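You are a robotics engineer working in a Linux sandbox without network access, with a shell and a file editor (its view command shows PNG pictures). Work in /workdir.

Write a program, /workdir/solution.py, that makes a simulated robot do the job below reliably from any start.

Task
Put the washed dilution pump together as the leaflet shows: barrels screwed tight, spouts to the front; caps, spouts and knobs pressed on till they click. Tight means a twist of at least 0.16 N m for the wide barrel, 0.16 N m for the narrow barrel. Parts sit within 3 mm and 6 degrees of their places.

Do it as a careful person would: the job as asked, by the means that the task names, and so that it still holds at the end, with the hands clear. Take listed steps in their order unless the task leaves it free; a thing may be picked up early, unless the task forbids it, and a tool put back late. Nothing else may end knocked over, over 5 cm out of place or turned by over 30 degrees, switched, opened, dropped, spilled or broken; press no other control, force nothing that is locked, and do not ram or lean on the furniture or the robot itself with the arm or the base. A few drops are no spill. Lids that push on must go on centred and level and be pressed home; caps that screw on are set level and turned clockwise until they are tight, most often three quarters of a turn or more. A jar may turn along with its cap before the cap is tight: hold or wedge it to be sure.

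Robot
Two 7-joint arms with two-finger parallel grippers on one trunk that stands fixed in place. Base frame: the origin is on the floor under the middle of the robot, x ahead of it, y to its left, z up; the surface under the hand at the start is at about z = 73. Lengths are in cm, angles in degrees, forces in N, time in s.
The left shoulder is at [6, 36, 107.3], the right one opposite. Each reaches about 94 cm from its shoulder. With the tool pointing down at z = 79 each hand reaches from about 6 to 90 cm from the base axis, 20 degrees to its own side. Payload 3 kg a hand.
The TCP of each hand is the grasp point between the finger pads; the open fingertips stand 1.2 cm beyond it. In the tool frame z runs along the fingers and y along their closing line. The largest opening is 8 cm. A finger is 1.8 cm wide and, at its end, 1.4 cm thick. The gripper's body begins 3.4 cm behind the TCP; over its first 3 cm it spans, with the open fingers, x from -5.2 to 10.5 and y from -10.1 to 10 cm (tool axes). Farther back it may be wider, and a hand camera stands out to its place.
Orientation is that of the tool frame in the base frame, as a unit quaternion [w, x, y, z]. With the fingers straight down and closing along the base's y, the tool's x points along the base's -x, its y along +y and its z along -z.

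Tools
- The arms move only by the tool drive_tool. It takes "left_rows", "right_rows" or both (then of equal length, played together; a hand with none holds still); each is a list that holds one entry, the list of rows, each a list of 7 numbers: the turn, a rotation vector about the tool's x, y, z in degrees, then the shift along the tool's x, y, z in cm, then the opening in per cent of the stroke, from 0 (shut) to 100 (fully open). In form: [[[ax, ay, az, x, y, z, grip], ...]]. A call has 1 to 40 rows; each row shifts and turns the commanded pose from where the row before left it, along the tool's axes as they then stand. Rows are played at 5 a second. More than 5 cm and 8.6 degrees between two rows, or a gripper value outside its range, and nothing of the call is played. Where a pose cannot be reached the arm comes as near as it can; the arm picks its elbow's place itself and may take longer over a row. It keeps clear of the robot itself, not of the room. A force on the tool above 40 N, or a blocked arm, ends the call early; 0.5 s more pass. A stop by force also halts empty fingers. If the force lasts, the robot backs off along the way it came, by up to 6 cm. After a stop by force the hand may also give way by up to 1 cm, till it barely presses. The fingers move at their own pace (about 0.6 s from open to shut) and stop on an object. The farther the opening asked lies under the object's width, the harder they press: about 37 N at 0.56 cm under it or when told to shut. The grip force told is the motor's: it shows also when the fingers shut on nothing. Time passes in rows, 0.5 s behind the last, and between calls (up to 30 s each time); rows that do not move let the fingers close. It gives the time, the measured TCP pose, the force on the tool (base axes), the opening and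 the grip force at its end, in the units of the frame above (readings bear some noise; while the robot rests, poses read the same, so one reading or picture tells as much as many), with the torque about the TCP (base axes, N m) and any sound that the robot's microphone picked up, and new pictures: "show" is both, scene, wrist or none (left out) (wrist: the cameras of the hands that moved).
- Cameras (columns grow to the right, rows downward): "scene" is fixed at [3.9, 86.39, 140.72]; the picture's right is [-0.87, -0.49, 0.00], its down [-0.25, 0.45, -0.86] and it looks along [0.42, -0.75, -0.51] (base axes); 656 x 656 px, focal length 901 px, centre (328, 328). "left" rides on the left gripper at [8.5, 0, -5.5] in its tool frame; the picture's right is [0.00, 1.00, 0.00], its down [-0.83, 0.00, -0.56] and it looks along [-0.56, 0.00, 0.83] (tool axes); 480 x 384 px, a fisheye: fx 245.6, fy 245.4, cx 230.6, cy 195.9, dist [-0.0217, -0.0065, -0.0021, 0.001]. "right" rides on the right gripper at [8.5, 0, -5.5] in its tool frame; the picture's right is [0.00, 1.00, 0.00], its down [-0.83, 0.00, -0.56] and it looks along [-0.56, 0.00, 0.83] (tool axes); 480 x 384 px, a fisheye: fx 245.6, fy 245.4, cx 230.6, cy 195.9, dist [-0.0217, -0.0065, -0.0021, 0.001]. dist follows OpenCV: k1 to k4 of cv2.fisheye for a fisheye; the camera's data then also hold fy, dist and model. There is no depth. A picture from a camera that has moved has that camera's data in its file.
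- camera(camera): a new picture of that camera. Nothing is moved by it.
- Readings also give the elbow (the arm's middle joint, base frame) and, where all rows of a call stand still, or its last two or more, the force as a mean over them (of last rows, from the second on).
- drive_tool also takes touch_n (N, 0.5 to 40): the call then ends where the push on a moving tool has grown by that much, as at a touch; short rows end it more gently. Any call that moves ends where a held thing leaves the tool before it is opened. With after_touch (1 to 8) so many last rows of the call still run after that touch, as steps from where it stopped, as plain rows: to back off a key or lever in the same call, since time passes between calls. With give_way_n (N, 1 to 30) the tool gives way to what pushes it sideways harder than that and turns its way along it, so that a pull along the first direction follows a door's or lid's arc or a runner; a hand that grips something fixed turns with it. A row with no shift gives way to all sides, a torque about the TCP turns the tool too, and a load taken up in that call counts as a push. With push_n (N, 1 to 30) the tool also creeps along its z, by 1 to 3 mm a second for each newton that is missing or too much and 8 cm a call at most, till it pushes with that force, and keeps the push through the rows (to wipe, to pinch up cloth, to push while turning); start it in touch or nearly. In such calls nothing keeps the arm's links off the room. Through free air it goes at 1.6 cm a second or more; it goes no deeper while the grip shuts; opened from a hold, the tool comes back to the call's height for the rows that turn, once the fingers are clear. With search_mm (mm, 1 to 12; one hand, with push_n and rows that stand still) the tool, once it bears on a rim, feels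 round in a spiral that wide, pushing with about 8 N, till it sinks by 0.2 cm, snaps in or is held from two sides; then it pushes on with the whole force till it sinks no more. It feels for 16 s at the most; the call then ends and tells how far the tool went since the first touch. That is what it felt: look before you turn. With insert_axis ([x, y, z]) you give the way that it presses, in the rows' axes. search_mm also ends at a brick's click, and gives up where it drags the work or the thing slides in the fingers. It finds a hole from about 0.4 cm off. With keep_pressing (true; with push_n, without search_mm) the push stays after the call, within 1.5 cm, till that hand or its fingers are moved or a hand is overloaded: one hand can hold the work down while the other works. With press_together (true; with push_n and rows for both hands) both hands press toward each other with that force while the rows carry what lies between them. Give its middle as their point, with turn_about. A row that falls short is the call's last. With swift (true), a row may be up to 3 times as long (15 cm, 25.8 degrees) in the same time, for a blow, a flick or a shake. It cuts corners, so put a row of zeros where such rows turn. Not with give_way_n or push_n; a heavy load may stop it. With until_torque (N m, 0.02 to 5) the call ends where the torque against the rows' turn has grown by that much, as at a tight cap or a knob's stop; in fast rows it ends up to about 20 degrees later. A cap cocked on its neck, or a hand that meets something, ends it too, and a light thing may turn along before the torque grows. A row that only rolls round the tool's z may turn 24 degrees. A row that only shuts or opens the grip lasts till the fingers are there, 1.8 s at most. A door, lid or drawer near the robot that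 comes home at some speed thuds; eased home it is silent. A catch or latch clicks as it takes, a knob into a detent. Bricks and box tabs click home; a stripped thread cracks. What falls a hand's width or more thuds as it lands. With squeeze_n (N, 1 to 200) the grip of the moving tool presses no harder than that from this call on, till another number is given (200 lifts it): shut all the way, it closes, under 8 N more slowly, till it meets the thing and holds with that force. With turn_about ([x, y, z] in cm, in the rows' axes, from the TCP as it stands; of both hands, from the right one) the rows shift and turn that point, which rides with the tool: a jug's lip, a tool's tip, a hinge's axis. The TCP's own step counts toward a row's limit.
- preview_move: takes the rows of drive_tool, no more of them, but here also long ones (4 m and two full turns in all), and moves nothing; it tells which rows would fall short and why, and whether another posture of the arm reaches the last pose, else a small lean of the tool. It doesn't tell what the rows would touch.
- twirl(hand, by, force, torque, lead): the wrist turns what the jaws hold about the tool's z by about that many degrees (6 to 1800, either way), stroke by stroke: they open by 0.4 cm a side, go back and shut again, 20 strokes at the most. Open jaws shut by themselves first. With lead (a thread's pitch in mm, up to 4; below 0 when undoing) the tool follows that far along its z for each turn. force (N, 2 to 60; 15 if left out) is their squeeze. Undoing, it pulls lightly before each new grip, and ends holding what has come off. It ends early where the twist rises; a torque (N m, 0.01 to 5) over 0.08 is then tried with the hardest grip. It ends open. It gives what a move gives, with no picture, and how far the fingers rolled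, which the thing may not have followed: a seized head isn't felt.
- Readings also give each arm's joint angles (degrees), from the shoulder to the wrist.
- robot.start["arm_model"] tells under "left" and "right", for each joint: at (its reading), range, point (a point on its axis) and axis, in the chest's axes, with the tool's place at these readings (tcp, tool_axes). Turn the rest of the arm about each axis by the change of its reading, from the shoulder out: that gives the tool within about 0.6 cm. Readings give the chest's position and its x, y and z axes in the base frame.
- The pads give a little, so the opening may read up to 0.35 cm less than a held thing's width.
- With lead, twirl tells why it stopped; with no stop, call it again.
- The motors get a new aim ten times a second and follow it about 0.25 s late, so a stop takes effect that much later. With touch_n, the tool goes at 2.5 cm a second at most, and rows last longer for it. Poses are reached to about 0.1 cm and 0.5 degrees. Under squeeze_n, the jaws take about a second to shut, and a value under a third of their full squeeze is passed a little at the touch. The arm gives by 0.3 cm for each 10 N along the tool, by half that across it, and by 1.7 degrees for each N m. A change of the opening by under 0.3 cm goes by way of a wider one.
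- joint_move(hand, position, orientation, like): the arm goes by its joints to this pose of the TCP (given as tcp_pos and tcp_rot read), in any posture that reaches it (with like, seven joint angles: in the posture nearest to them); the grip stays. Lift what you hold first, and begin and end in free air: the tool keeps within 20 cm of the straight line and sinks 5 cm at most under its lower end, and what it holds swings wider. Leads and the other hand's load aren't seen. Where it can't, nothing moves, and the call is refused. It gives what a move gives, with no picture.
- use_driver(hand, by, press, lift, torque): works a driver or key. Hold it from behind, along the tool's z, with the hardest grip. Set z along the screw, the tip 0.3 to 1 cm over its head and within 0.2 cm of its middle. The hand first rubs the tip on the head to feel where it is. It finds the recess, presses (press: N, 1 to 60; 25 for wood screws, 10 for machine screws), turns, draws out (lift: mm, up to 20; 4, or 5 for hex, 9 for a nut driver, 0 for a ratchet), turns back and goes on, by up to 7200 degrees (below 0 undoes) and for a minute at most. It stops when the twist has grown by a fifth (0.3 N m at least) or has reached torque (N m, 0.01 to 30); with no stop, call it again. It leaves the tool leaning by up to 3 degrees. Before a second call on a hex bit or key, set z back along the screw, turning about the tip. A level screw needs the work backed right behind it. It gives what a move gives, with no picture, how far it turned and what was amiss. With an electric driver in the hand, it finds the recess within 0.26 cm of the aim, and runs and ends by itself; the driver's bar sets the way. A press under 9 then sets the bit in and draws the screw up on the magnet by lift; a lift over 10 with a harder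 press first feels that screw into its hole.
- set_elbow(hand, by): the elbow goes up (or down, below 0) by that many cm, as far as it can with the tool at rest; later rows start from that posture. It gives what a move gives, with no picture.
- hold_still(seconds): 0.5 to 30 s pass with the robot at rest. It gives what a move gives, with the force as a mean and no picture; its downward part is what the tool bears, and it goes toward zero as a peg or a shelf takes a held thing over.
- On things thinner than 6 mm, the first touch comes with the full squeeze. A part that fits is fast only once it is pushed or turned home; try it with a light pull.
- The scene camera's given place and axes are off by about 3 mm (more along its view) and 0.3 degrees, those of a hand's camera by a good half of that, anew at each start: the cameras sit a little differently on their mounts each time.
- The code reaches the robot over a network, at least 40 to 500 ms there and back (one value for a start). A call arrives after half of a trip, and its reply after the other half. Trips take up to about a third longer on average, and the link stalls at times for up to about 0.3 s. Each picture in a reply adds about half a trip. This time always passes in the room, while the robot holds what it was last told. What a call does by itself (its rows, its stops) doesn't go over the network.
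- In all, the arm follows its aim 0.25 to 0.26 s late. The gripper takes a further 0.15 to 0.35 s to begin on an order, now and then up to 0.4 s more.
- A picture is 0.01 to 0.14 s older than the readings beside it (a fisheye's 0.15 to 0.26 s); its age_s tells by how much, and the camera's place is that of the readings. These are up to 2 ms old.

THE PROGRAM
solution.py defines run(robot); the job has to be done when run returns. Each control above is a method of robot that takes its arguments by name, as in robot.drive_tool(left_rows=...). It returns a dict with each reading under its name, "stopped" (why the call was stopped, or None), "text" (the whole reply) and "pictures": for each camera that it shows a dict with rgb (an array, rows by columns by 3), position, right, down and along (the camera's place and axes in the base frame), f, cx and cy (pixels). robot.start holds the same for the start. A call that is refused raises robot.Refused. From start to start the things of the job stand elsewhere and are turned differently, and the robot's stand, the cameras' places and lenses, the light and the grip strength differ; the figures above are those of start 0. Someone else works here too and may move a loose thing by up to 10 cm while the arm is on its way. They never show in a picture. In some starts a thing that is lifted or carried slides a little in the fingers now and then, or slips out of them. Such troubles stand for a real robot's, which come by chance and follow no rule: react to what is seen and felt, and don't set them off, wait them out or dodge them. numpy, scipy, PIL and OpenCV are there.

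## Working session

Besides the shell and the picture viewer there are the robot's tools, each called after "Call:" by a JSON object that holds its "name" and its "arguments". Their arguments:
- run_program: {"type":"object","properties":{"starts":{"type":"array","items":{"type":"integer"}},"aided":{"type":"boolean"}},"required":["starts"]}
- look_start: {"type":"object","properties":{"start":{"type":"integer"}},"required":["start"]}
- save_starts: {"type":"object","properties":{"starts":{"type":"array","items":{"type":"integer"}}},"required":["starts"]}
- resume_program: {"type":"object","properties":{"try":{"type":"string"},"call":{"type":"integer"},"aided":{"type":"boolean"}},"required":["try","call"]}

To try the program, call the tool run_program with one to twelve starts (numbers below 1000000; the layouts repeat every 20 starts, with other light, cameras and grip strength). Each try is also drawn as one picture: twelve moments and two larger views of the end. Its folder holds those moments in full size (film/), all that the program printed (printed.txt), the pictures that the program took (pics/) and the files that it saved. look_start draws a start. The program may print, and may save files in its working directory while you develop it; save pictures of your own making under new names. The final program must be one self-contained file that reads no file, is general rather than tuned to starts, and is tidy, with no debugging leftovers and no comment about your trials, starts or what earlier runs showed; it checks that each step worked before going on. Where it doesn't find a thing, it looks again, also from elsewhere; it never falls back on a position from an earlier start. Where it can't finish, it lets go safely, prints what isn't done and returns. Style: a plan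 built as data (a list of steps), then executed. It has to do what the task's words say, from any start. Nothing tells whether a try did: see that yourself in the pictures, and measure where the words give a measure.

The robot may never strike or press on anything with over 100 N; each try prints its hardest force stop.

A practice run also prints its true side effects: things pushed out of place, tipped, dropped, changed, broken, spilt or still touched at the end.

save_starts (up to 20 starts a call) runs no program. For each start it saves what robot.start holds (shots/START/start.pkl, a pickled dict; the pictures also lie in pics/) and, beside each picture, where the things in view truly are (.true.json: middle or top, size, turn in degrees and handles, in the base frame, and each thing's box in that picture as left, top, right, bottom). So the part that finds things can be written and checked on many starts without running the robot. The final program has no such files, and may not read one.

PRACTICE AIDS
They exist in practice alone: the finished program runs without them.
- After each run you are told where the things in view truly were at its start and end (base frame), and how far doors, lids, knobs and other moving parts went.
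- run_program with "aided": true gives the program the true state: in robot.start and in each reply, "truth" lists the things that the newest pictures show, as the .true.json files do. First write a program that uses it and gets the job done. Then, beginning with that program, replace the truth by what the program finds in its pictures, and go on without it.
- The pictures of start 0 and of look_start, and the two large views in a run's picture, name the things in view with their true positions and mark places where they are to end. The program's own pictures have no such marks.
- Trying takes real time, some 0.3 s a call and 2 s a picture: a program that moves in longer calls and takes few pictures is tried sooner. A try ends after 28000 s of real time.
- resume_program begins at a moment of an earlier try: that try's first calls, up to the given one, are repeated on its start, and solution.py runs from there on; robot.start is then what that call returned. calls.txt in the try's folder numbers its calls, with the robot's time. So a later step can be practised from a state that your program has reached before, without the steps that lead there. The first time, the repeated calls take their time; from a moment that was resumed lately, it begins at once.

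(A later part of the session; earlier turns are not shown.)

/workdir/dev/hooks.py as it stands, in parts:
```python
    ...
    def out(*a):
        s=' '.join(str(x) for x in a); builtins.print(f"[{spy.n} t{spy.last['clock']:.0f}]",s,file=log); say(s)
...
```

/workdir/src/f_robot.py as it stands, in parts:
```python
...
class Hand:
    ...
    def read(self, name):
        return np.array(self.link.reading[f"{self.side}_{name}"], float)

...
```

```bash
cd /workdir && cat src/i_skills.py src/j_plan.py
```

```text
# ----------------------------------------------------------------------------- doing the work

# For each look over the table: the cameras' x, the left one's y, the right one's y, the hands' turn and their lean.
SURVEY = ((34, 38, -8, 0, 15), (34, 14, -32, 0, 15), (56, 14, -32, 0, 15),
          (56, 38, -8, 0, 15), (78, 38, -8, 170, 25), (78, 14, -32, 170, 25))
SURVEY_HEIGHT = 105.0
TIGHT = 0.25                # N m, with a margin over what counts as tight
THREAD = 3.0                # mm a turn
ATTEMPTS = 12


class Fitter:
    """Carries out the steps of the plan, one hand at a time."""

    def __init__(self, robot, plan):
        self.link = Link(robot)
        self.hands = self.link.hands
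        self.world = World([step.kind for step in plan])
        self.planner = Planner(self.world, self.hands)
        self.hold, self.overview = None, []

    # ---- getting about

    def check(self, hand, reply, target=None):
        """Raises if the move lost the part, was stopped or fell short."""
        if self.hold and self.hold.hand is hand and hand.opening < min(0.6 * self.hold.grip.width, self.hold.grip.width - 0.2):
            part, self.hold = self.hold.part, None
            part.last_seen, part.misses = np.array([*hand.pose[:2, 3], self.world.table + 1]), []
            part.dropped = True
            raise Trouble(f"the {part.kind.name} slipped from the fingers")
        if target is not None and hand.off(target) > 1.0:
            raise Trouble(f"the {hand.side} hand did not get there: {reply.get('stopped')}")

    def cross(self, hand, target):
        hold = self.hold if self.hold and self.hold.hand is hand else None
        top, over, joints, low = self.planner.crossing(hand, target, hold)
        if hand.off(top) > 0.5:
            self.check(hand, hand.go(top, pitch=3.0, rest=0))
        self.check(hand, hand.swing_to(over, joints), over)
        if hand.off(low) > 1.0:
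            self.check(hand, hand.go(low, pitch=3.0, rest=1), low)
        if hand.off(target) > 1.0:
            self.check(hand, hand.feel(target), target)

    def park(self, hand):
        if hand.off(self.planner.parks[hand]) > 3:
            self.cross(hand, self.planner.parks[hand])

    def travel(self, hand, target):
        self.park(self.planner.other(hand))
        self.cross(hand, target)

    def rise(self, hand, slowly, height, **options):
        """Goes straight up, slowly at first."""
        start = hand.pose
        middle = shifted(start, slowly * Z)
        path = [hand.line(start, middle, 0.6, eased=False)] + [hand.line(middle, shifted(start, height * Z), 2.0)] * (height > slowly)
        return self.link.drive({hand: np.concatenate(path)}, **options)

    # ---- looking

    def snap(self, hand):
        return self.link.views(hand.stay(show="wrist"))[0]

    def look(self, hands, target, distance, earlier=(), **options):
        hand, tool = self.planner.viewpoint(hands, target, distance, earlier, **options)
        self.travel(hand, tool)
        return hand, self.snap(hand)

    def survey(self):
        """Looks over the whole table with both hands and finds what is on it."""
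        left, right = self.hands
        self.link.drive({hand: hand.path([shifted(hand.pose, max(0.1, SURVEY_HEIGHT - hand.pose[2, 3]) * Z)]) for hand in self.hands}, rest=0)
        self.overview = []
        for x, left_y, right_y, yaw, lean in SURVEY:
            paths = {}
            for hand, y, side in ((left, left_y, -1), (right, right_y, 1)):
                rot = turn(Z, side * yaw) @ DOWN @ turn(Y, lean)
                paths[hand] = hand.path([pose_of((*((x, y, 0) - rot @ LENS)[:2], SURVEY_HEIGHT), rot)])
            self.overview += self.link.views(self.link.drive(paths, show="wrist"))
        for part in self.world.parts:
            if not part.fitted:
                part.pose = None
        self.world.heights = None
        self.world.find_base(self.overview)
        self.world.find_parts(self.overview)
        for hand in (right, left):
            self.park(hand)

    def study_base(self, hands, count):
        """Takes close views of the base, for its place and for the cameras' mounts."""
        views = []
        for hand in hands:
            own = []
            for _ in range(count):
                own.append(self.look([hand], carry(self.world.base, 5 * Z), 21, own)[1])
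            views += own
        return views

    def locate(self, part):
        """Looks closely at the place where the part was last seen, and round it."""
        views, hands = [], self.hands
        for distance in (28, 26, 22, 20) if part.dropped else (21, 19, 26):
            hand, view = self.look(hands, part.last_seen, distance, views, without=[part])
            views, hands = views[-1:] + [view], [hand]
            if len(views) > 1 and any(self.world.recognise(part, views, span) for span in (4, 18 if part.dropped else 13)):
                if max(length(view.eye - part.middle) for view in views) < 27 or distance <= 20:
                    break
        if part.pose is None:
            self.world.mirages.append((part.kind, part.last_seen))
            part.last_seen = None
            raise Trouble(f"the {part.kind.name} is not where it was")
        part.dropped = False
        return views

    def seek(self, part):
        """Picks the next likeliest place of a lost part: from the last look over the table, else from a new one."""
        self.world.assign([part.kind], Sheet(*WORK_AREA), self.overview, lambda kind: [0 * Z, *kind.lies], 0.2)
        if part.last_seen is None:
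            self.world.mirages = []
            self.survey()
        if part.last_seen is None:
            raise Trouble(f"the {part.kind.name} is nowhere to be seen")

    def measure(self, view):
        """Finds how the held part sits in the fingers, and tells how far that is from what was thought."""
        hold, shape = self.hold, self.hold.part.kind.shape
        before, axes = view.tool @ hold.inside, view.tool[:3, :3]
        slid = [turned(before, turn(axes[:, 1], angle), view.tool[:3, 3]) for angle in range(-30, 31, 6)]
        shifts = grid(np.linspace(-0.9, 0.9, 13), [0], np.linspace(-0.6, 1.5, 15)) @ axes.T
        poses = [fit(shape, pose, [view], (0.15, 0.03, 0.15, 0.7, 5, 0.7), axes) for pose in (before, scan(shape, slid, shifts, [view])[0][1])]
        pose = poses[int(match(shape, poses[1], [view]) > match(shape, poses[0], [view]) + 0.1)]
        if hold.part.kind.is_ball:
            pose = shifted(before, carry(pose, shape.middle) - carry(before, shape.middle))
        hold.inside = inverse(view.tool) @ pose
        return length(carry(pose, shape.hull) - carry(before, shape.hull)).max()

    # ---- taking and putting

    def take(self, hold, views):
        hand, part, shape = hold.hand, hold.part, hold.part.kind.shape
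        top = carry(part.pose, shape.hull)[:, 2].max()
        part.misses.append(hold.tool)
        self.travel(hand, shifted(hold.tool, (top + TRAVEL_ROOM + 0.2 - fingers_shape(STROKE).lowest(hold.tool)) * Z))
        view = self.link.views(hand.open_to(hold.grip.opening, rows=2, show="wrist"))[0]
        pose = fit(shape, part.pose, views + [view], (0.3, 0.3, 0.3, 3, 3, 3), windows=(4, 3, 2, 1.5))
        if part.kind.proof(pose, [view]) < 0.15:
            part.misses.pop()
            raise Trouble(f"the {part.kind.name} has been moved")
        tool = shifted(hold.tool, (carry(pose, shape.middle) - part.middle) * (1, 1, 0))
        if not hand.feel(tool).get("stopped"):
            hand.settle(tool, within=0.12, tries=2)
        if hand.off(tool) < 0.5:
            hand.open_to(0)
        if hand.off(tool) > 0.5 or not -0.45 < hand.opening - hold.grip.width < 0.3:
            hand.open_to(hold.grip.opening)
            self.rise(hand, 3, 3)
            raise Trouble(f"the fingers did not get the {part.kind.name}")
        hold.inside = shifted(hold.inside, (tool[:3, 3] - hand.pose[:3, 3]) @ tool[:3, :3] * (1, 0, 1))
        self.hold, part.pose = hold, None
        self.check(hand, self.rise(hand, 1.8, 3))

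    def let_go(self):
        hold, self.hold = self.hold, None
        hold.hand.open_to(hold.grip.opening, rows=2)
        self.world.put(hold.part, hold.hand.pose @ hold.inside)

    def approach(self, goals_of, headroom):
        """Brings the held part over the best of some goals, checks it there by eye, and gives the tool's pose at the goal."""
        hold = self.hold
        for _ in range(3):
            _, goal = self.planner.placing(hold, *goals_of())
            if goal is None:
                break
            self.travel(hold.hand, shifted(goal, (headroom(goal) + TRAVEL_ROOM + 0.3) * Z) @ inverse(hold.inside))
            view = self.snap(hold.hand)
            self.check(hold.hand, {})
            if self.measure(view) < 0.6:
                return goal, view
        raise Trouble(f"the {hold.part.kind.name} can't be put there as it is held")

    def stand_down(self, tilt=180):
        """Puts the held part on a free spot of the table, as upright as the hold allows."""
        hand, part = self.hold.hand, self.hold.part
        goal, _ = self.approach(lambda: self.planner.stands(part, tilt), lambda goal: 0)
        self.check(hand, hand.feel(shifted(goal, -0.15 * Z) @ inverse(self.hold.inside), pitch=0.3, touch=3))
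        self.let_go()
        part.misses = []
        self.rise(hand, 4, 4)

    def sink(self, step, tool):
        """Lowers the part into its place, feeling for the way in wherever it is held up. Tells whether it is in."""
        hand = self.hold.hand
        above = shifted(tool, max(0, step.mouth + 0.4 - step.entry) * Z)
        if not hand.feel(above).get("stopped"):
            hand.settle(above)
        for _ in range(4):
            deepest = shifted(hand.pose, (tool[2, 3] - step.overtravel - hand.pose[2, 3]) * Z)
            reply = hand.feel(deepest, pitch=0.3, touch=3)
            self.check(hand, reply)
            left = hand.pose[2, 3] - tool[2, 3]
            if left < 0.45 and step.finish != "screw":
                return True
            self.check(hand, hand.push_down(8, rows=3, search_mm=4))
            sunk = left - (hand.pose[2, 3] - tool[2, 3])
            if left - sunk < 0.45 or sunk < 0.15:
                return abs(left - sunk) < 0.45
        return False

    def insert(self, step):
        hand = self.hold.hand
        for _ in range(3):
            base = self.world.base
            goal, view = self.approach(lambda: self.planner.seats(step), lambda goal: max(0, step.mouth - step.entry))
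            if not self.world.follow_base([view]):
                self.refind_base(hand)
                continue
            tool = self.world.base @ inverse(base) @ goal @ inverse(self.hold.inside)
            self.link.clicked = False
            if self.sink(step, tool):
                return
            height = tool[2, 3] + step.mouth - step.entry + 1 - hand.pose[2, 3]
            self.check(hand, self.rise(hand, max(height, 1), max(height, 1)))
        raise Trouble(f"the {step.kind.name} would not go in")

    def refind_base(self, hand):
        views = []
        for _ in range(3):
            views.append(self.look([hand], carry(self.world.base, 5 * Z), 34, views)[1])
        self.world.find_base(views, near=True)

    def click(self, step):
        hand = self.hold.hand
        for force in (12, 20, 30):
            if not self.link.clicked:
                hand.push_down(force)
        hand.open_to(self.hold.grip.opening, rows=2)
        for _ in range(2):
            if not self.link.clicked:
                self.rise(hand, 0.3, 0.3)
                hand.open_to(0)
                hand.push_down(30, rows=8)
                hand.open_to(self.hold.grip.opening, rows=2)
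        self.let_go()
        if not self.link.clicked:
            raise Trouble(f"the {step.kind.name} did not click")

    def screw(self, step):
        hold, hand = self.hold, self.hold.hand
        barrel = self.world.base @ step.entered
        along = inverse(hand.pose) @ barrel
        if length(along[:2, 3]) > 0.2 or tilt_of(along) < 178:
            self.let_go()
            hold.part.pose = barrel
            upright = [h for h in self.planner.holds(hold.part) if h.hand is hand and tilt_of(h.inside) > 179 and h.inside[2, 3] > 5]
            if not upright:
                raise Trouble(f"the {step.kind.name} can't be gripped from above")
            self.rise(hand, 3, 3)
            self.travel(hand, shifted(upright[0].tool, 5 * Z))
            hand.open_to(upright[0].grip.opening)
            hand.feel(upright[0].tool)
            hand.settle(upright[0].tool)
            hand.open_to(0)
        hand.push_down(5, rows=3)
        self.hold, hold.part.pose, rolled = None, barrel, 0.0
        for _ in range(2):
            reply = self.link.call("twirl", hand=hand.side, by=1300, force=30, torque=TIGHT, lead=THREAD)
            rolled += float(reply.get("fingers rolled") or 0)
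            hand.grip = 100 * hand.opening / STROKE
            if "rose to the torque" in reply["text"]:
                if rolled > 700:
                    return
                self.link.call("twirl", hand=hand.side, by=-rolled - 90, force=30, lead=-THREAD)
                hand.open_to(hold.grip.opening)
                break
        raise Trouble(f"the {step.kind.name} did not come tight")

    def inspect(self, step, hand):
        """Draws back from the part and checks by eye that it sits in its place."""
        view = self.link.views(self.rise(hand, 3, 7, show="wrist"))[0]
        if step.kind.is_ball:
            view = self.look([hand], carry(self.world.base @ step.home, 2 * Z), 19, steep=True)[1]
        self.world.follow_base([view])
        return self.world.seated(step, view)

    # ---- one step

    def attempt(self, step, part):
        if part.last_seen is None:
            self.seek(part)
        views = self.locate(part)
        holds, tilt = self.planner.holds(part), tilt_of(part.pose)
        for hold in holds:
            hold.cost += 2.0 * (hold.hand.off(self.planner.parks[hold.hand]) < 3)
        holds.sort(key=lambda hold: hold.cost)
        cost, hold = self.planner.pairing(holds, *self.planner.seats(step))
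        detour = self.planner.pairing(holds, *self.planner.stands(part, tilt), cost - 14)[1] if cost > 18 else None
        if not (hold or detour):
            part.misses += [shifted(part.pose, 50 * Z)] * 3
            raise Trouble(f"there is no room to take the {part.kind.name}")
        self.take(detour or hold, views)
        if detour:
            self.stand_down(tilt)
            return False
        self.insert(step)
        {"screw": self.screw, "click": self.click, "rest": lambda step: self.let_go()}[step.finish](step)
        if not self.inspect(step, hold.hand):
            raise Trouble(f"the {part.kind.name} does not sit in its place")
        part.pose, part.fitted = self.world.base @ step.home, True
        return True

    def free_hand(self):
        """Puts down what is held, on the table if there is any way to."""
        if self.hold:
            try:
                self.stand_down()
            except Trouble as trouble:
                print(f"  {trouble}")

    def carry_out(self, step):
        for _ in range(ATTEMPTS):
            loose = [part for part in self.world.parts if part.kind is step.kind and not part.fitted]
            part = min(loose, key=lambda part: (part.last_seen is None, len(part.misses)))
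            try:
                if self.attempt(step, part):
                    return True
            except Trouble as trouble:
                print(f"  {trouble}")
                self.free_hand()
        return False

    def prepare(self):
        self.survey()
        self.world.calibrate(self.overview + self.study_base(self.hands[::-1], 3))

    def finish(self):
        self.free_hand()
        for hand in self.hands:
            self.park(hand)


# ----------------------------------------------------------------------------- the plan

@dataclass(frozen=True)
class Step:
    """One part's way into the pump. Heights are those of its foot over the table."""
    kind: Kind
    place: tuple            # x and y in the base's frame
    mouth: float            # where it first meets the pump
    entry: float            # how far down the hand takes it
    seat: float             # where it ends
    finish: str = "rest"    # rest, screw or click
    play: float = 0.0       # how much higher it may be let go
    yaw: float = 0.0

    @property
    def entered(self):
        return pose_of((*self.place, self.entry), turn(Z, self.yaw))

    @property
    def home(self):
        return pose_of((*self.place, self.seat), turn(Z, self.yaw))

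    @property
    def overtravel(self):
        return 0.0 if self.play else 0.35


WIDE, NARROW = (1.7, 4.5), (1.7, -4.5)

PLAN = [
    Step(LARGE_BALL, WIDE, mouth=6.2, entry=6.0, seat=3.0, play=0.9),
    Step(SMALL_BALL, NARROW, mouth=6.2, entry=6.3, seat=3.3, play=0.9),
    Step(BLUE_CAGE, WIDE, mouth=6.2, entry=5.0, seat=5.0),
    Step(ORANGE_CAGE, NARROW, mouth=6.2, entry=5.0, seat=5.0),
    Step(WIDE_BARREL, WIDE, mouth=7.7, entry=5.9, seat=5.0, finish="screw"),
    Step(NARROW_BARREL, NARROW, mouth=7.7, entry=5.9, seat=5.0, finish="screw"),
    Step(WIDE_PLUNGER, WIDE, mouth=13.5, entry=7.8, seat=7.7, play=1.2),
    Step(NARROW_PLUNGER, NARROW, mouth=13.5, entry=7.8, seat=7.7, play=1.2),
    Step(BLUE_CAP, WIDE, mouth=17.05, entry=12.7, seat=12.7, finish="click"),
    Step(ORANGE_CAP, NARROW, mouth=17.05, entry=12.7, seat=12.7, finish="click"),
    Step(SPOUT_KIND, (-3.7, 4.5), mouth=5.0, entry=3.85, seat=3.85, finish="click", yaw=180),
    Step(SPOUT_KIND, (-3.7, -4.5), mouth=5.0, entry=3.85, seat=3.85, finish="click", yaw=180),
    Step(BAR_KIND, (1.7, 0.0), mouth=17.05, entry=15.2, seat=15.2, yaw=90),
    Step(KNOB_KIND, WIDE, mouth=17.05, entry=16.0, seat=16.0, finish="click"),
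    Step(KNOB_KIND, NARROW, mouth=17.05, entry=16.0, seat=16.0, finish="click"),
]


def run(robot):
    fitter, left = Fitter(robot, PLAN), list(PLAN)
    try:
        fitter.prepare()
        while left and fitter.carry_out(left[0]):
            print(f"{left.pop(0).kind.name}: in place")
        fitter.finish()
    except Trouble as trouble:
        print(trouble)
    print("not done: " + ", ".join(step.kind.name for step in left) if left else "the pump is put together")
```

```bash
cd /workdir && cat dev/lib.py dev/hooks.py dev/mk.sh t.py dev/sv.py tr.py
```

```text
import glob, pickle, sys, time, os
for _f in sorted(glob.glob('/workdir/src/[a-y]_*.py')): exec(compile(open(_f).read(),_f,'exec'))
np.set_printoptions(precision=2,suppress=True,linewidth=170)
def rundir(run): return sorted(glob.glob(f'/workdir/runs/{run}*'))[0]
def load(run): return pickle.load(open(rundir(run)+'/shots.pkl','rb'))
def tool_of(r,h):
    q=r[h+'_tcp_rot']; return pose_of(r[h+'_tcp_pos'],Rotation.from_quat([*q[1:],q[0]]).as_matrix())
def views_of(S,cams=None,names=('left','right')):
    cams={} if cams is None else cams; out=[]
    for r in S:
        for n,p in r['pictures'].items():
            if n in names:
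                c=cams.setdefault(n,Camera(p)); v=View(c,p,tool_of(r,n),r[n+'_opening']); v.name=n; v.truth=r.get('truth'); v.clock=r.get('clock'); out.append(v)
    return out
def draw(view,items,size=400,half=None,gamma=.75,dots=True):
    """crop around the first item, with outlines"""
    tr=[view.trace(s,p) for s,p in items]
    px=tr[0][1]; c=(px.min(0)+px.max(0))/2; half=half or (px.max(0)-px.min(0)).max()*.62+4; k=size/(2*half)
    M=np.array([[k,0,size/2-k*c[0]],[0,k,size/2-k*c[1]]])
    im=cv2.warpAffine(view.pixels[...,::-1].copy(),M,(size,size),flags=cv2.INTER_CUBIC); im=(255*(im/255.)**gamma).astype(np.uint8)
    for t in tr if dots else []:
        for u,pt,s in zip(t[1],t[4],view.sees(t[0],t[1])):
            q=M@[*u,1]
            if s and np.abs(q).max()<1e4: cv2.circle(im,(int(q[0]*16),int(q[1]*16)),18,(0,255,0) if pt else (255,0,255),-1,cv2.LINE_AA,4)
    return im
sys.path.insert(0,'/workdir')
from mont import mont
from tr import truth as start_truth

class Spy:
    """records the robot's replies for offline work"""
    def __init__(s,robot,verbose=False):
        s._r=robot; s.start=robot.start; s.Refused=robot.Refused; s.shots=[robot.start]; s.last=dict(robot.start); s.verbose=verbose; s.truth={}; s.calls=open('spy.txt','w',buffering=1); s.n=0; s.t0=time.time(); s.note(robot.start)
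    def note(s,r):
        seen={}
        for t in r.get('truth') or []:
            k=seen.get(t['name'],0); seen[t['name']]=k+1; s.truth[t['name']+('2' if k else '')]=t
    def __getattr__(s,name):
        f=getattr(s._r,name)
        def call(**k):
            s.n+=1
            try: r=f(**k)
            except s.Refused as e:
                print(s.n,name,'REFUSED',e,file=s.calls); raise
            s.last.update({a:b for a,b in r.items() if b is not None}); s.note(r)
            if r.get('pictures'): s.shots.append(dict(s.last,pictures=r['pictures'],truth=r.get('truth')))
            hs=[h for h in('left','right') if h+'_rows' in k or k.get('hand')==h]
            extra=[l for l in r['text'].split('\n') if l and not l.startswith(('clock','left','right','chest','stops so'))]
            o={a:(len(b[0]) if a.endswith('_rows') else b) for a,b in k.items() if a not in('hand',)}
            L=s.last
            line=f"{s.n} t{L['clock']} [{time.time()-s.t0:.0f}] {name} {o} "+' '.join(f"{h[0]} {L[h+'_tcp_pos']} F{L[h+'_ft_force']} T{L[h+'_ft_torque']} o{L[h+'_opening']} g{L[h+'_grip_force']}" for h in hs if name!='preview_move')+' '+' | '.join(extra)
            print(line,file=s.calls)
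            return r
        return call
    def say(s,*a): print('##',*a,file=s.calls)
    def save(s): pickle.dump(s.shots,open('shots.pkl','wb'))
# development hooks: logging against the truth
NAMES={'large ball':'large valve ball','small ball':'small valve ball','blue cage':'blue valve cage','orange cage':'orange valve cage','blue cap':'blue barrel cap','orange cap':'orange barrel cap','knob':'red knob'}
import traceback, resource, builtins
def dev_run(robot, stop=None, go=None):
    spy=Spy(robot); say=spy.say; log=open('log.txt','w',buffering=1); records=[]
    def out(*a):
        s=' '.join(str(x) for x in a); builtins.print(f"[{spy.n} t{spy.last['clock']:.0f}]",s,file=log); say(s)
    globals()['print']=out
    def err(kind,pose):
        r=spy.shots[-1]; mid=carry(pose,kind.shape.middle)
        c=[t for t in r.get('truth') or [] if t['name']==NAMES.get(kind.name,kind.name)]
        if not c: return f'at {mid} tilt {tilt_of(pose):.0f}'
        t=min(c,key=lambda t:length(t['centre']-mid)); return f"at {mid} err {mid-t['centre']} tilt {tilt_of(pose):.0f}/{t['tilt']}"
    def idx(views): return [v.shot for v in views]
    def wrap_(cls,name,after):
        f=getattr(cls,name)
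        def g(self,*a,**k):
            t=time.process_time(); r=f(self,*a,**k); after(self,r,time.process_time()-t,*a,**k); return r
        setattr(cls,name,g)
    def views(self,r,t,reply):
        for v in r: v.shot=(len(spy.shots)-1,[h for h in self.cameras if self.cameras[h] is v.camera][0])
    wrap_(Link,'views',views)
    def rec(self,r,t,part,vs,span):
        records.append(('recognise',part.kind.name,idx(vs),span,part.last_seen,part.pose))
        out('  recognise',part.kind.name,span,f'{t:.1f}s',idx(vs),(err(part.kind,part.pose),round(part.kind.proof(part.pose,vs),2)) if r else 'NO')
    wrap_(World,'recognise',rec)
    def parts(self,r,t,vs):
        out(f'  survey {t:.0f}s base',self.base[:3,3],f'{heading(self.base[:3,0]):.1f}',len(self.clutter),'; '.join(p.kind.name+(' LOST' if p.pose is None else f' {p.middle[0]:.0f},{p.middle[1]:.0f}') for p in self.parts if not p.fitted))
    wrap_(World,'find_parts',parts)
    wrap_(World,'calibrate',lambda self,r,t,vs: out('  calibrate',self.base[:3,3],f'{heading(self.base[:3,0]):.2f}',*[c.mount for c in {id(v.camera):v.camera for v in vs}.values()]))
    fb=World.follow_base
    def follow(self,vs):
        b=self.base; m=match(BASE,b,vs); r=fb(self,vs); records.append(('base',idx(vs),b,self.base))
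        if self.base is not b or not r or m<.35: out(f'  base {m:.2f}->{match(BASE,self.base,vs):.2f}',r,self.base[:3,3]-b[:3,3],idx(vs))
        return r
    World.follow_base=follow
    def seated(self,r,t,step,v):
        records.append(('seated',PLAN.index(step),idx([v]),self.base)); P=self.base@step.home
        out('  seated',r,idx([v]),f'{step.kind.proof(P,[v]):.2f}',err(step.kind,P))
    wrap_(World,'seated',seated)
    me=Fitter.measure
    def measure(self,v):
        b=self.hold.inside; r=me(self,v); h=self.hold; k=h.part.kind; records.append(('measure',k.name,idx([v]),b,h.inside))
        out(f'  in hand {r:.2f}',idx([v]),carry(h.inside,k.shape.middle)-carry(b,k.shape.middle),np.round(turn_vector(h.inside[:3,:3]@b[:3,:3].T),1),f'{match(k.shape,v.tool@h.inside,[v]):.2f}',err(k,v.tool@h.inside)); return r
    Fitter.measure=measure
    ta=Fitter.take
    def take(self,h,vs):
        out('  take',h.hand.side,f'cost {h.cost:.1f} tilt {180-tilt_of(h.tool):.0f} yaw {h.hand.arm.yaw(h.tool):.0f} pitch {180-tilt_of(h.inside):.0f} w {h.grip.width}',h.tool[:3,3]); return ta(self,h,vs)
    Fitter.take=take
    wrap_(Fitter,'sink',lambda self,r,t,step,tool: out('  sink',r,self.hold.hand.pose[:3,3]-tool[:3,3],f'tilt {180-tilt_of(tool):.0f}','click' if self.link.clicked else ''))
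    wrap_(Planner,'holds',lambda self,r,t,part: t>3 and out(f'  holds {t:.1f}s',len(r)))
    wrap_(Planner,'pairing',lambda self,r,t,*a: (t>3 or r[0]>12) and out(f'  pairing {t:.1f}s {r[0]:.1f}',r[1] is not None))
    wrap_(Planner,'crossing',lambda self,r,t,*a: t>2 and out(f'  crossing {t:.1f}s'))
    F=[]; init=Fitter.__init__
    def init_(self,*a): init(self,*a); F.append(self)
    Fitter.__init__=init_
    def state():
        f=F[0]; w=f.world
        return dict(base=w.base,table=w.table,mats=[m[1] for m in w.mats],clutter=w.clutter,heights=w.heights,parts=[(p.pose,p.last_seen,p.fitted,p.dropped) for p in w.parts],mounts={h:c.mount for h,c in f.link.cameras.items()},call=spy.n,grips=[h.grip for h in f.hands],shot=len(spy.shots))
    states=[]; co=Fitter.carry_out
    def carry_out(self,step):
        states.append(state()); pickle.dump((states,records),open('states.pkl','wb'))
        if os.path.exists('/workdir/STOP') or stop is not None and PLAN.index(step)>=stop: raise Trouble('stopped for development')
        return co(self,step)
    Fitter.carry_out=carry_out
    at=Fitter.attempt
    def attempt(self,step,part):
        if os.path.exists('/workdir/STOP') or os.path.exists('STOP'): raise SystemError('stopped')
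        spy.save(); return at(self,step,part)
    Fitter.attempt=attempt
    try: (go or run)(spy)
    except Exception: out(traceback.format_exc())
    if F and F[0].world.base is not None: states.append(state())
    pickle.dump((states,records),open('states.pkl','wb'))
    spy.camera(camera='scene'); spy.save(); out('cpu',round(time.process_time()),'MB',resource.getrusage(0).ru_maxrss//1000)
#!/bin/bash
# development version of solution.py; $1 = extra arguments of dev_run
cat > /workdir/solution.py <<EOT
import os; os.environ['OMP_NUM_THREADS']=os.environ['OPENBLAS_NUM_THREADS']='1'
def run(robot):
    G={'__name__':'__main__'}
    exec(open('/workdir/dev/lib.py').read(),G); exec(compile(open('/workdir/dev/hooks.py').read(),'hooks','exec'),G)
    G['cv2'].setNumThreads(1); G['dev_run'](robot,$1)
EOT
rm -f /workdir/STOP
import sys; sys.path.insert(0,'dev')
from sv import *
class Fake:
    Refused=Exception
    def __init__(s,st): s.start=st
for s in map(int,sys.argv[1:]):
    S=load(f'010_start{s}'); F=Fitter(Fake(S[0]),PLAN); W=F.world; P=F.planner
    W.base,m0,m1,W.clutter,W.heights,poses=pickle.load(open(f'v/world{s}.pkl','rb')); W.mats=[(MAT,m0),(MAT,m1)]
    used={}
    for p in W.parts:
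        tp=true_poses(s,p.kind); k=used.get(p.kind,0); used[p.kind]=k+1
        if k<len(tp): W.put(p,tp[k])
    for step,p in zip(PLAN,W.parts):
        if p.pose is None: print('none',p.kind.name); continue
        t=time.time(); h,tool=P.viewpoint(F.hands,p.middle,21,without=[p]); t1=time.time()
        holds=P.holds(p); t2=time.time(); c,hold=P.pairing(holds,*P.seats(step)); t3=time.time()
        d=P.pairing(holds,*P.stands(p,tilt_of(p.pose)),c-14) if c>18 else (0,None); t4=time.time()
        H=d[1] or hold
        txt=''
        if H:
            g=P.placing(H,*(P.stands(p,tilt_of(p.pose)) if d[1] else P.seats(step)))[1]; T=g@inverse(H.inside)
            cr=P.crossing(H.hand,shifted(H.tool,8*Z),None)
            txt=f'{H.hand.side} pick {H.cost:.1f} tilt {180-tilt_of(H.tool):.0f} seat tilt {180-tilt_of(T):.0f} {tilt_of(g):.0f} z {T[2,3]:.1f} cross {cr[0][2,3]:.0f} {cr[1][2,3]:.0f}'
        print(s,p.kind.name,p.middle,len(holds),f'{c:.1f} {d[0]:.1f}',txt,f'| {t1-t:.1f} {t2-t1:.1f} {t3-t2:.1f} {t4-t3:.1f} {time.time()-t4:.1f}')
        p.pose,p.fitted=W.base@step.home,True
import sys; sys.path.insert(0,'/workdir/dev')
from lib import *
NAMES={'large ball':'large valve ball','small ball':'small valve ball','blue cage':'blue valve cage','orange cage':'orange valve cage','blue cap':'blue barrel cap','orange cap':'orange barrel cap','knob':'red knob'}
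kinds=[v for v in list(globals().values()) if isinstance(v,Kind)]
def setup(s,run='010'):
    cams={}; vs=views_of(load(f'{run}_start{s}'),cams)[2:14]
    f=f'/workdir/v/cal{s}.pkl'
    if os.path.exists(f):
        B,m=pickle.load(open(f,'rb'))
        for k in m: cams[k].correct(m[k])
        return vs,B
    sh=Sheet((18,-55),(102,58))
    R=sh.rectangles(vs,'white',(13,21.8),74.4,1); c=[]
    for k in (0,180):
        P=shifted(R[0][1],-1.4*Z)@pose_of(rot=turn(Z,k)); bv=best_views(vs,P[:3,3],8); P=fit(BASE,P,bv,LEVEL); c.append((match(BASE,P,bv),P))
    B=max(c,key=lambda a:a[0])[1]; B=fit(BASE,B,vs,(2,2,.3,.01,.01,10),calibrate=True)
    pickle.dump((B,{k:c.mount for k,c in cams.items()}),open(f,'wb'))
    return vs,B
def true_poses(s,k):
    out=[]
    for t in start_truth(s):
        if t['name']==NAMES.get(k.name,k.name):
            R=turn(Z,t['yaw']+(90 if k.shape is SPOUT and 0 else 0))
            if k.shape is SPOUT: R=turn(Z,t['yaw']-90)
            R=R@turn(Y,t['tilt'] if t['tilt']>170 else 0)
            out.append(pose_of(np.array(t['centre'])-R@k.shape.middle,R))
    return out
import json,glob,pickle
def truth(i):
    out=[]
    for c in ['scene','left','right']:
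        for t in json.load(open(f'shots/{i}/pics/000_{c}.true.json'))['things']:
            if not any(o['name']==t['name'] and o['centre']==t['centre'] for o in out): out.append(t)
    return out
if __name__=='__main__':
    import collections
    d=collections.defaultdict(list)
    for i in range(20):
        for t in truth(i): d[t['name']].append((i,t))
    for n,l in d.items():
        print(n, l[0][1].get('size'))
        print('  '+' | '.join(f"{i}:{t['centre'][0]:.0f},{t['centre'][1]:.0f},{t.get('foot_top_z',[0])[0]:.1f} y{t.get('yaw',0):.0f}"+(f" T{t['tilt']}" if t.get('tilt') else '') for i,t in l))
    for i in range(20):
        s=pickle.load(open(f'shots/{i}/start.pkl','rb'))
        print(i,s['left_tcp_pos'],s['right_tcp_pos'],s['chest position'],s['pictures']['scene']['position'],s['pictures']['scene']['f'],s['pictures']['left']['f'],s['pictures']['left']['cx'],s['pictures']['left']['rgb'].shape)
```

View /workdir/start0/pics/000_scene.png

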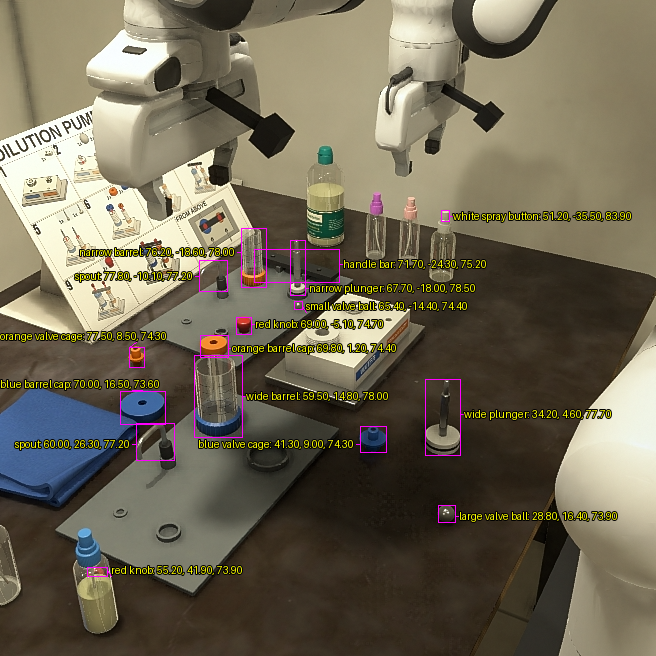

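```bash
cd /workdir && ls runs | tail -20 && cp solution.py dev/exp011.py && dev/mk.sh stop=4 && cat solution.py
```

```text
002_start18
003_start0
004_start0
005_start0
006_start0
007_start0
008_start0
009_start0
010_start0
010_start18
010_start2
010_start8
011_start5
011_start9
import os; os.environ['OMP_NUM_THREADS']=os.environ['OPENBLAS_NUM_THREADS']='1'
def run(robot):
    G={'__name__':'__main__'}
    exec(open('/workdir/dev/lib.py').read(),G); exec(compile(open('/workdir/dev/hooks.py').read(),'hooks','exec'),G)
    G['cv2'].setNumThreads(1); G['dev_run'](robot,stop=4)
```

Call:
{"name": "run_program", "arguments": {"starts": [5,9], "aided": true}}

```text
start 5: the program crashed; ended at 1 s after 1 calls; force stops 0; side effects: none; picture: runs/012_start5/film.png
truly, at the start (base frame, cm): large valve ball middle [43.4, 11.6, 73.9], turned -93.0 degrees; blue valve cage middle [28.9, 31.1, 74.3], turned -89.0 degrees; wide plunger middle [70.7, 11.9, 77.7], turned -137.0 degrees; small valve ball middle [65.7, -13.6, 74.4], turned -114.0 degrees; orange valve cage middle [71.2, 1.3, 75.1], turned 57.0 degrees; narrow plunger middle [66.5, -18.8, 78.5], turned 177.0 degrees; handle bar middle [70.8, -25.0, 75.2], turned 177.0 degrees; wide barrel middle [59.6, 13.0, 78.0], turned 146.0 degrees; blue barrel cap middle [48.6, 28.4, 74.4], turned 171.0 degrees; spout middle [60.0, 26.3, 77.2], turned 180.0 degrees; red knob middle [51.8, 11.8, 74.7], turned -60.0 degrees; narrow barrel middle [75.0, -19.2, 78.0], turned 177.0 degrees; orange barrel cap middle [79.3, 6.3, 73.6], turned 123.0 degrees; spout middle [76.4, -10.7, 77.2], turned 177.0 degrees; red knob middle [72.4, -3.6, 74.7], turned 118.0 degrees; white spray button middle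 [51.2, -35.5, 83.9], slid to -0.0 (shut 0.0, open 0.5)
truly, at the end (base frame, cm): large valve ball middle [43.4, 11.6, 73.9], turned -93.0 degrees; blue valve cage middle [28.9, 31.1, 74.3], turned -89.0 degrees; wide plunger middle [70.7, 11.9, 77.7], turned -137.0 degrees; small valve ball middle [65.7, -13.6, 74.4], turned -114.0 degrees; orange valve cage middle [71.2, 1.3, 75.1], turned 57.0 degrees; narrow plunger middle [66.5, -18.8, 78.5], turned 177.0 degrees; handle bar middle [70.8, -25.0, 75.2], turned 177.0 degrees; wide barrel middle [59.6, 13.0, 78.0], turned 146.0 degrees; blue barrel cap middle [48.6, 28.4, 74.4], turned 171.0 degrees; spout middle [60.0, 26.3, 77.2], turned 180.0 degrees; red knob middle [51.8, 11.8, 74.7], turned -60.0 degrees; narrow barrel middle [75.0, -19.2, 78.0], turned 177.0 degrees; orange barrel cap middle [79.3, 6.3, 73.6], turned 123.0 degrees; spout middle [76.4, -10.7, 77.2], turned 177.0 degrees; red knob middle [72.4, -3.6, 74.7], turned 118.0 degrees; white spray button middle [51.2, -35.5, 83.9], slid to -0.0 (shut 0.0, open 0.5)
truly, parts that move: white spray button slides from 0 (shut) to 5 (open) mm: -0 at the start, -0 to -0 on the way, -0 at the end
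Traceback (most recent call last):
  File "hooks", line 71, in dev_run
  File "/workdir/src/j_plan.py", line 54, in run
    fitter.prepare()
    ~~~~~~~~~~~~~~^^
  File "/workdir/src/i_skills.py", line 335, in prepare
    self.survey()
    ~~~~~~~~~~~^^
  File "/workdir/src/i_skills.py", line 75, in survey
    self.link.drive({hand: hand.path([shifted(hand.pose, max(0.1, SURVEY_HEIGHT - hand.pose[2, 3]) * Z)]) for hand in self.hands}, rest=0)
    ~~~~~~~~~~~~~~~^^^^^^^^^^^^^^^^^^^^^^^^^^^^^^^^^^^^^^^^^^^^^^^^^^^^^^^^^^^^^^^^^^^^^^^^^^^^^^^^^^^^^^^^^^^^^^^^^^^^^^^^^^^^^^^^^^^^^^^
  File "/workdir/src/f_robot.py", line 102, in drive
    reply = self.call("drive_tool", **{f"{hand.side}_rows": [rows[hand][chunk].tolist()] for hand in rows}, **given)
  File "/workdir/src/f_robot.py", line 82, in call
    reply = getattr(self.robot, control)(**arguments)
  File "<string>", line 52, in call
TypeError: dev_run.<locals>.out() got an unexpected keyword argument 'file'

During handling of the above exception, another exception occurred:

Traceback (most recent call last):
  File "solution.py", line 5, in run
    G['cv2'].setNumThreads(1); G['dev_run'](robot,stop=4)
                               ~~~~~~~~~~~~^^^^^^^^^^^^^^
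  File "hooks", line 72, in dev_run
  File "hooks", line 7, in out
  File "<string>", line 55, in say
TypeError: dev_run.<locals>.out() got an unexpected keyword argument 'file'

start 9: the program crashed; ended at 1 s after 1 calls; force stops 0; side effects: none; picture: runs/012_start9/film.png
truly, at the start (base frame, cm): large valve ball middle [52.1, 9.3, 74.7], turned 67.0 degrees; blue valve cage middle [54.6, 28.9, 75.1], turned 64.0 degrees; wide plunger middle [63.7, 35.4, 78.5], turned 1.0 degrees; small valve ball middle [63.7, -17.3, 74.4], turned 116.0 degrees; orange valve cage middle [66.2, 2.8, 75.1], turned -34.0 degrees; narrow plunger middle [67.5, -17.9, 78.5], turned 179.0 degrees; handle bar middle [71.9, -24.0, 75.2], turned 179.0 degrees; wide barrel middle [60.7, 13.8, 78.0], turned -73.0 degrees; blue barrel cap middle [79.0, 11.6, 73.6], turned 125.0 degrees; spout middle [60.0, 26.3, 77.2], turned 180.0 degrees; red knob middle [63.8, 30.5, 74.7], turned 177.0 degrees; narrow barrel middle [76.0, -18.0, 78.0], turned 179.0 degrees; orange barrel cap middle [71.9, -10.9, 74.4], turned 3.0 degrees; spout middle [77.2, -9.5, 77.2], turned 179.0 degrees; red knob middle [39.7, 0.3, 73.9], turned -47.0 degrees; white spray button middle [51.2, -35.5, 83.9], slid to -0.0 (shut 0.0, open 0.5)
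truly, at the end (base frame, cm): large valve ball middle [52.1, 9.3, 74.7], turned 67.0 degrees; blue valve cage middle [54.6, 28.9, 75.1], turned 64.0 degrees; wide plunger middle [63.7, 35.4, 78.5], turned 1.0 degrees; small valve ball middle [63.7, -17.3, 74.4], turned 116.0 degrees; orange valve cage middle [66.2, 2.8, 75.1], turned -34.0 degrees; narrow plunger middle [67.5, -17.9, 78.5], turned 179.0 degrees; handle bar middle [71.9, -24.0, 75.2], turned 179.0 degrees; wide barrel middle [60.7, 13.8, 78.0], turned -73.0 degrees; blue barrel cap middle [79.0, 11.6, 73.6], turned 125.0 degrees; spout middle [60.0, 26.3, 77.2], turned 180.0 degrees; red knob middle [63.8, 30.5, 74.7], turned 177.0 degrees; narrow barrel middle [76.0, -18.0, 78.0], turned 179.0 degrees; orange barrel cap middle [71.9, -10.9, 74.4], turned 3.0 degrees; spout middle [77.2, -9.5, 77.2], turned 179.0 degrees; red knob middle [39.7, 0.3, 73.9], turned -47.0 degrees; white spray button middle [51.2, -35.5, 83.9], slid to -0.0 (shut 0.0, open 0.5)
truly, parts that move: white spray button slides from 0 (shut) to 5 (open) mm: -0 at the start, -0 to -0 on the way, -0 at the end
Traceback (most recent call last):
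  File "hooks", line 71, in dev_run
  File "/workdir/src/j_plan.py", line 54, in run
    fitter.prepare()
    ~~~~~~~~~~~~~~^^
  File "/workdir/src/i_skills.py", line 335, in prepare
    self.survey()
    ~~~~~~~~~~~^^
  File "/workdir/src/i_skills.py", line 75, in survey
    self.link.drive({hand: hand.path([shifted(hand.pose, max(0.1, SURVEY_HEIGHT - hand.pose[2, 3]) * Z)]) for hand in self.hands}, rest=0)
    ~~~~~~~~~~~~~~~^^^^^^^^^^^^^^^^^^^^^^^^^^^^^^^^^^^^^^^^^^^^^^^^^^^^^^^^^^^^^^^^^^^^^^^^^^^^^^^^^^^^^^^^^^^^^^^^^^^^^^^^^^^^^^^^^^^^^^^
  File "/workdir/src/f_robot.py", line 102, in drive
    reply = self.call("drive_tool", **{f"{hand.side}_rows": [rows[hand][chunk].tolist()] for hand in rows}, **given)
  File "/workdir/src/f_robot.py", line 82, in call
    reply = getattr(self.robot, control)(**arguments)
  File "<string>", line 52, in call
TypeError: dev_run.<locals>.out() got an unexpected keyword argument 'file'

During handling of the above exception, another exception occurred:

Traceback (most recent call last):
  File "solution.py", line 5, in run
    G['cv2'].setNumThreads(1); G['dev_run'](robot,stop=4)
                               ~~~~~~~~~~~~^^^^^^^^^^^^^^
  File "hooks", line 72, in dev_run
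  File "hooks", line 7, in out
  File "<string>", line 55, in say
TypeError: dev_run.<locals>.out() got an unexpected keyword argument 'file'
```

```bash
cd /workdir && python3 - <<'E'
s=open('dev/hooks.py').read()
s=s.replace("    def out(*a):\n","    def out(*a,**k):\n        if k: return builtins.print(*a,**k)\n")
open('dev/hooks.py','w').write(s)
E
cat > dev/build.sh <<'E'
#!/bin/bash
# the self-contained program
cd /workdir; python3 - <<'P'
import glob
parts=[open(f).read().strip('\n') for f in sorted(glob.glob('src/[a-y]_*.py'))]
open('final.py','w').write('\n\n\n'.join(parts)+'\n')
P
python3 -c "import runpy; runpy.run_path('final.py')" && wc final.py
E
chmod +x dev/build.sh; dev/build.sh
```

```text
 1832 10450 89363 final.py
```

Call:
{"name": "run_program", "arguments": {"starts": [5], "aided": true}}

```text
start 5: the program ran to its end; ended at 450 s after 129 calls; force stops 0; side effects: none; picture: runs/013_start5/film.png
truly, at the start (base frame, cm): large valve ball middle [43.4, 11.6, 73.9], turned -93.0 degrees; blue valve cage middle [28.9, 31.1, 74.3], turned -89.0 degrees; wide plunger middle [70.7, 11.9, 77.7], turned -137.0 degrees; small valve ball middle [65.7, -13.6, 74.4], turned -114.0 degrees; orange valve cage middle [71.2, 1.3, 75.1], turned 57.0 degrees; narrow plunger middle [66.5, -18.8, 78.5], turned 177.0 degrees; handle bar middle [70.8, -25.0, 75.2], turned 177.0 degrees; wide barrel middle [59.6, 13.0, 78.0], turned 146.0 degrees; blue barrel cap middle [48.6, 28.4, 74.4], turned 171.0 degrees; spout middle [60.0, 26.3, 77.2], turned 180.0 degrees; red knob middle [51.8, 11.8, 74.7], turned -60.0 degrees; narrow barrel middle [75.0, -19.2, 78.0], turned 177.0 degrees; orange barrel cap middle [79.3, 6.3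, 73.6], turned 123.0 degrees; spout middle [76.4, -10.7, 77.2], turned 177.0 degrees; red knob middle [72.4, -3.6, 74.7], turned 118.0 degrees; white spray button middle [51.2, -35.5, 83.9], slid to -0.0 (shut 0.0, open 0.5)
truly, at the end (base frame, cm): large valve ball middle [54.6, -2.5, 76.9], turned -90.0 degrees; blue valve cage middle [28.9, 31.1, 74.3], turned -89.0 degrees; wide plunger middle [70.7, 11.9, 77.7], turned -137.0 degrees; small valve ball middle [65.7, -13.6, 74.4], turned -114.0 degrees; orange valve cage middle [71.2, 1.3, 75.1], turned 57.0 degrees; narrow plunger middle [66.5, -18.8, 78.5], turned 177.0 degrees; handle bar middle [70.8, -25.0, 75.2], turned 177.0 degrees; wide barrel middle [59.6, 13.0, 78.0], turned 146.0 degrees; blue barrel cap middle [48.6, 28.4, 74.4], turned 171.0 degrees; spout middle [60.0, 26.3, 77.2], turned 180.0 degrees; red knob middle [51.8, 11.8, 74.7], turned -60.0 degrees; narrow barrel middle [75.0, -19.2, 78.0], turned 177.0 degrees; orange barrel cap middle [79.3, 6.3, 73.6], turned 123.0 degrees; spout middle [76.4, -10.7, 77.2], turned 177.0 degrees; red knob middle [72.4, -3.6, 74.7], turned 118.0 degrees; white spray button middle [51.2, -35.5, 83.9], slid to -0.0 (shut 0.0, open 0.5)
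truly, parts that move: white spray button slides from 0 (shut) to 5 (open) mm: -0 at the start, -0 to -0 on the way, -0 at the end; blue spray button slides from 0 (shut) to 5 (open) mm: -0 at the start, -0 to -0 on the way, -0 at the end; flip lid of the solution bottle turns from 0 (shut) to 150 (open) degrees: -0 at the start, -0 to -0 on the way, -0 at the end; green spray button slides from 0 (shut) to 5 (open) mm: -0 at the start, -0 to -0 on the way, -0 at the end; purple spray button slides from 0 (shut) to 5 (open) mm: -0 at the start, -0 to -0 on the way, -0 at the end
```

```bash
cd /workdir && cat runs/013_start5/log.txt | cut -c1-330
```

```text
[7 t23]   survey 70s base [52.88 -7.09 72.92] 0.0 11660 large ball 43,11; small ball LOST; blue cage 29,31; orange cage 71,1; wide barrel 60,13; narrow barrel 75,-19; wide plunger 71,12; narrow plunger 67,-19; blue cap 49,28; orange cap 79,6; spout 60,26; spout 77,-11; handle bar 71,-25; knob 52,12; knob 73,-4
[23 t92]   calibrate [52.98 -7.04 73.05] -0.03 [ 0.14  0.08 -0.06 -0.1  -0.03 -0.07] [-0.04  0.07 -0.04 -0.1   0.14  0.03]
[29 t108]   recognise large ball 4 1.3s [(13, 'right'), (14, 'right')] ('at [43.48 11.62 73.93] err [0.08 0.02 0.03] tilt 0/0', np.float64(0.86))
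[29 t108]   take right cost 3.1 tilt 15 yaw -52 pitch 15 w 1.8 [43.48 11.62 74.54]
[34 t120]   crossing 2.5s
[38 t129]   in hand 0.05 [(16, 'right')] [-0.01  0.    0.05] [ 0.  0. -0.] 0.44 at [54.78 -2.47 83.45] err [0.08 0.03 0.05] tilt 0/1
[43 t137]   sink True [-0.03 -0.03  0.01] tilt 15 
[47 t146]   seated True [(18, 'right')] 0.92 at [54.69 -2.54 76.95] err [ 0.09 -0.04  0.05] tilt 0/31
[47 t146] large ball: in place
[52 t157]   recognise small ball 4 1.0s [(19, 'left'), (20, 'left')] NO
[52 t157]   recognise small ball 13 1.2s [(19, 'left'), (20, 'left')] NO
[56 t169]   recognise small ball 4 0.6s [(20, 'left'), (21, 'left')] NO
[56 t169]   recognise small ball 13 1.0s [(20, 'left'), (21, 'left')] NO
[56 t169]   the small ball is not where it was
[63 t200]   survey 47s base [52.98 -7.04 73.04] -0.0 11888 small ball LOST; blue cage 29,31; orange cage 71,1; wide barrel 60,13; narrow barrel 75,-19; wide plunger 71,12; narrow plunger 67,-19; blue cap 49,28; orange cap 79,6; spout 60,26; spout 76,-11; handle bar 71,-25; knob 73,-4; knob 52,12
[65 t238]   the small ball is nowhere to be seen
[72 t261]   survey 45s base [52.99 -7.05 73.06] -0.0 12031 small ball LOST; blue cage 29,31; orange cage 71,1; wide barrel 60,13; narrow barrel 75,-19; wide plunger 71,12; narrow plunger 67,-19; blue cap 49,28; orange cap 79,6; spout 60,26; spout 77,-11; handle bar 71,-25; knob 72,-4; knob 52,12
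[74 t300]   the small ball is nowhere to be seen
[81 t322]   survey 24s base [52.99 -7.04 73.05] -0.0 11249 small ball 66,-14; blue cage 29,31; orange cage 71,1; wide barrel 60,13; narrow barrel 75,-19; wide plunger 71,12; narrow plunger 67,-19; blue cap 49,28; orange cap 79,6; spout 60,26; spout 76,-11; handle bar 71,-25; knob 72,-4; knob 52,12
[87 t367]   recognise small ball 4 0.9s [(40, 'right'), (41, 'right')] ('at [ 65.74 -13.78  73.9 ] err [ 0.04 -0.18 -0.5 ] tilt 0/0', np.float64(0.57))
[87 t367]   pairing 0.0s inf False
[87 t367]   pairing 0.0s inf False
[87 t367]   there is no room to take the small ball
[91 t377]   recognise small ball 4 0.7s [(42, 'right'), (43, 'right')] ('at [ 65.7  -13.56  74.52] err [-0.    0.04  0.12] tilt 0/0', np.float64(0.63))
[91 t377]   pairing 0.0s inf False
[91 t377]   pairing 0.0s inf False
[91 t377]   there is no room to take the small ball
[96 t388]   recognise small ball 4 0.6s [(44, 'right'), (45, 'right')] ('at [ 65.72 -13.78  73.97] err [ 0.02 -0.18 -0.43] tilt 0/0', np.float64(0.62))
[96 t388]   pairing 0.0s inf False
[96 t388]   pairing 0.0s inf False
[96 t388]   there is no room to take the small ball
[103 t398]   recognise small ball 4 0.8s [(46, 'right'), (47, 'right')] ('at [ 65.76 -13.84  74.06] err [ 0.06 -0.24 -0.34] tilt 0/0', np.float64(0.6))
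[103 t398]   pairing 0.0s inf False
[103 t398]   pairing 0.0s inf False
[103 t398]   there is no room to take the small ball
[107 t406]   recognise small ball 4 0.9s [(48, 'right'), (49, 'right')] ('at [ 65.75 -13.84  74.08] err [ 0.05 -0.24 -0.32] tilt 0/0', np.float64(0.58))
[107 t406]   pairing 0.0s inf False
[107 t406]   pairing 0.0s inf False
[107 t406]   there is no room to take the small ball
[113 t417]   recognise small ball 4 0.8s [(50, 'right'), (51, 'right')] ('at [ 65.77 -13.77  73.99] err [ 0.07 -0.17 -0.41] tilt 0/0', np.float64(0.59))
[113 t417]   pairing 0.0s inf False
[113 t417]   pairing 0.0s inf False
[113 t417]   there is no room to take the small ball
[117 t425]   recognise small ball 4 0.8s [(52, 'right'), (53, 'right')] ('at [ 65.75 -13.8   74.1 ] err [ 0.05 -0.2  -0.3 ] tilt 0/0', np.float64(0.58))
[117 t425]   pairing 0.0s inf False
[117 t425]   pairing 0.0s inf False
[117 t425]   there is no room to take the small ball
[123 t436]   recognise small ball 4 0.9s [(54, 'right'), (55, 'right')] ('at [ 65.76 -13.82  73.97] err [ 0.06 -0.22 -0.43] tilt 0/0', np.float64(0.56))
[123 t436]   pairing 0.0s inf False
[123 t436]   pairing 0.0s inf False
[123 t436]   there is no room to take the small ball
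[127 t445]   recognise small ball 4 0.8s [(56, 'right'), (57, 'right')] ('at [ 65.7  -13.54  74.54] err [-0.    0.06  0.14] tilt 0/0', np.float64(0.67))
[127 t445]   pairing 0.0s inf False
[127 t445]   pairing 0.0s inf False
[127 t445]   there is no room to take the small ball
[128 t450] not done: small ball, blue cage, orange cage, wide barrel, narrow barrel, wide plunger, narrow plunger, blue cap, orange cap, spout, spout, handle bar, knob, knob
[129 t450] cpu 256 MB 347
```

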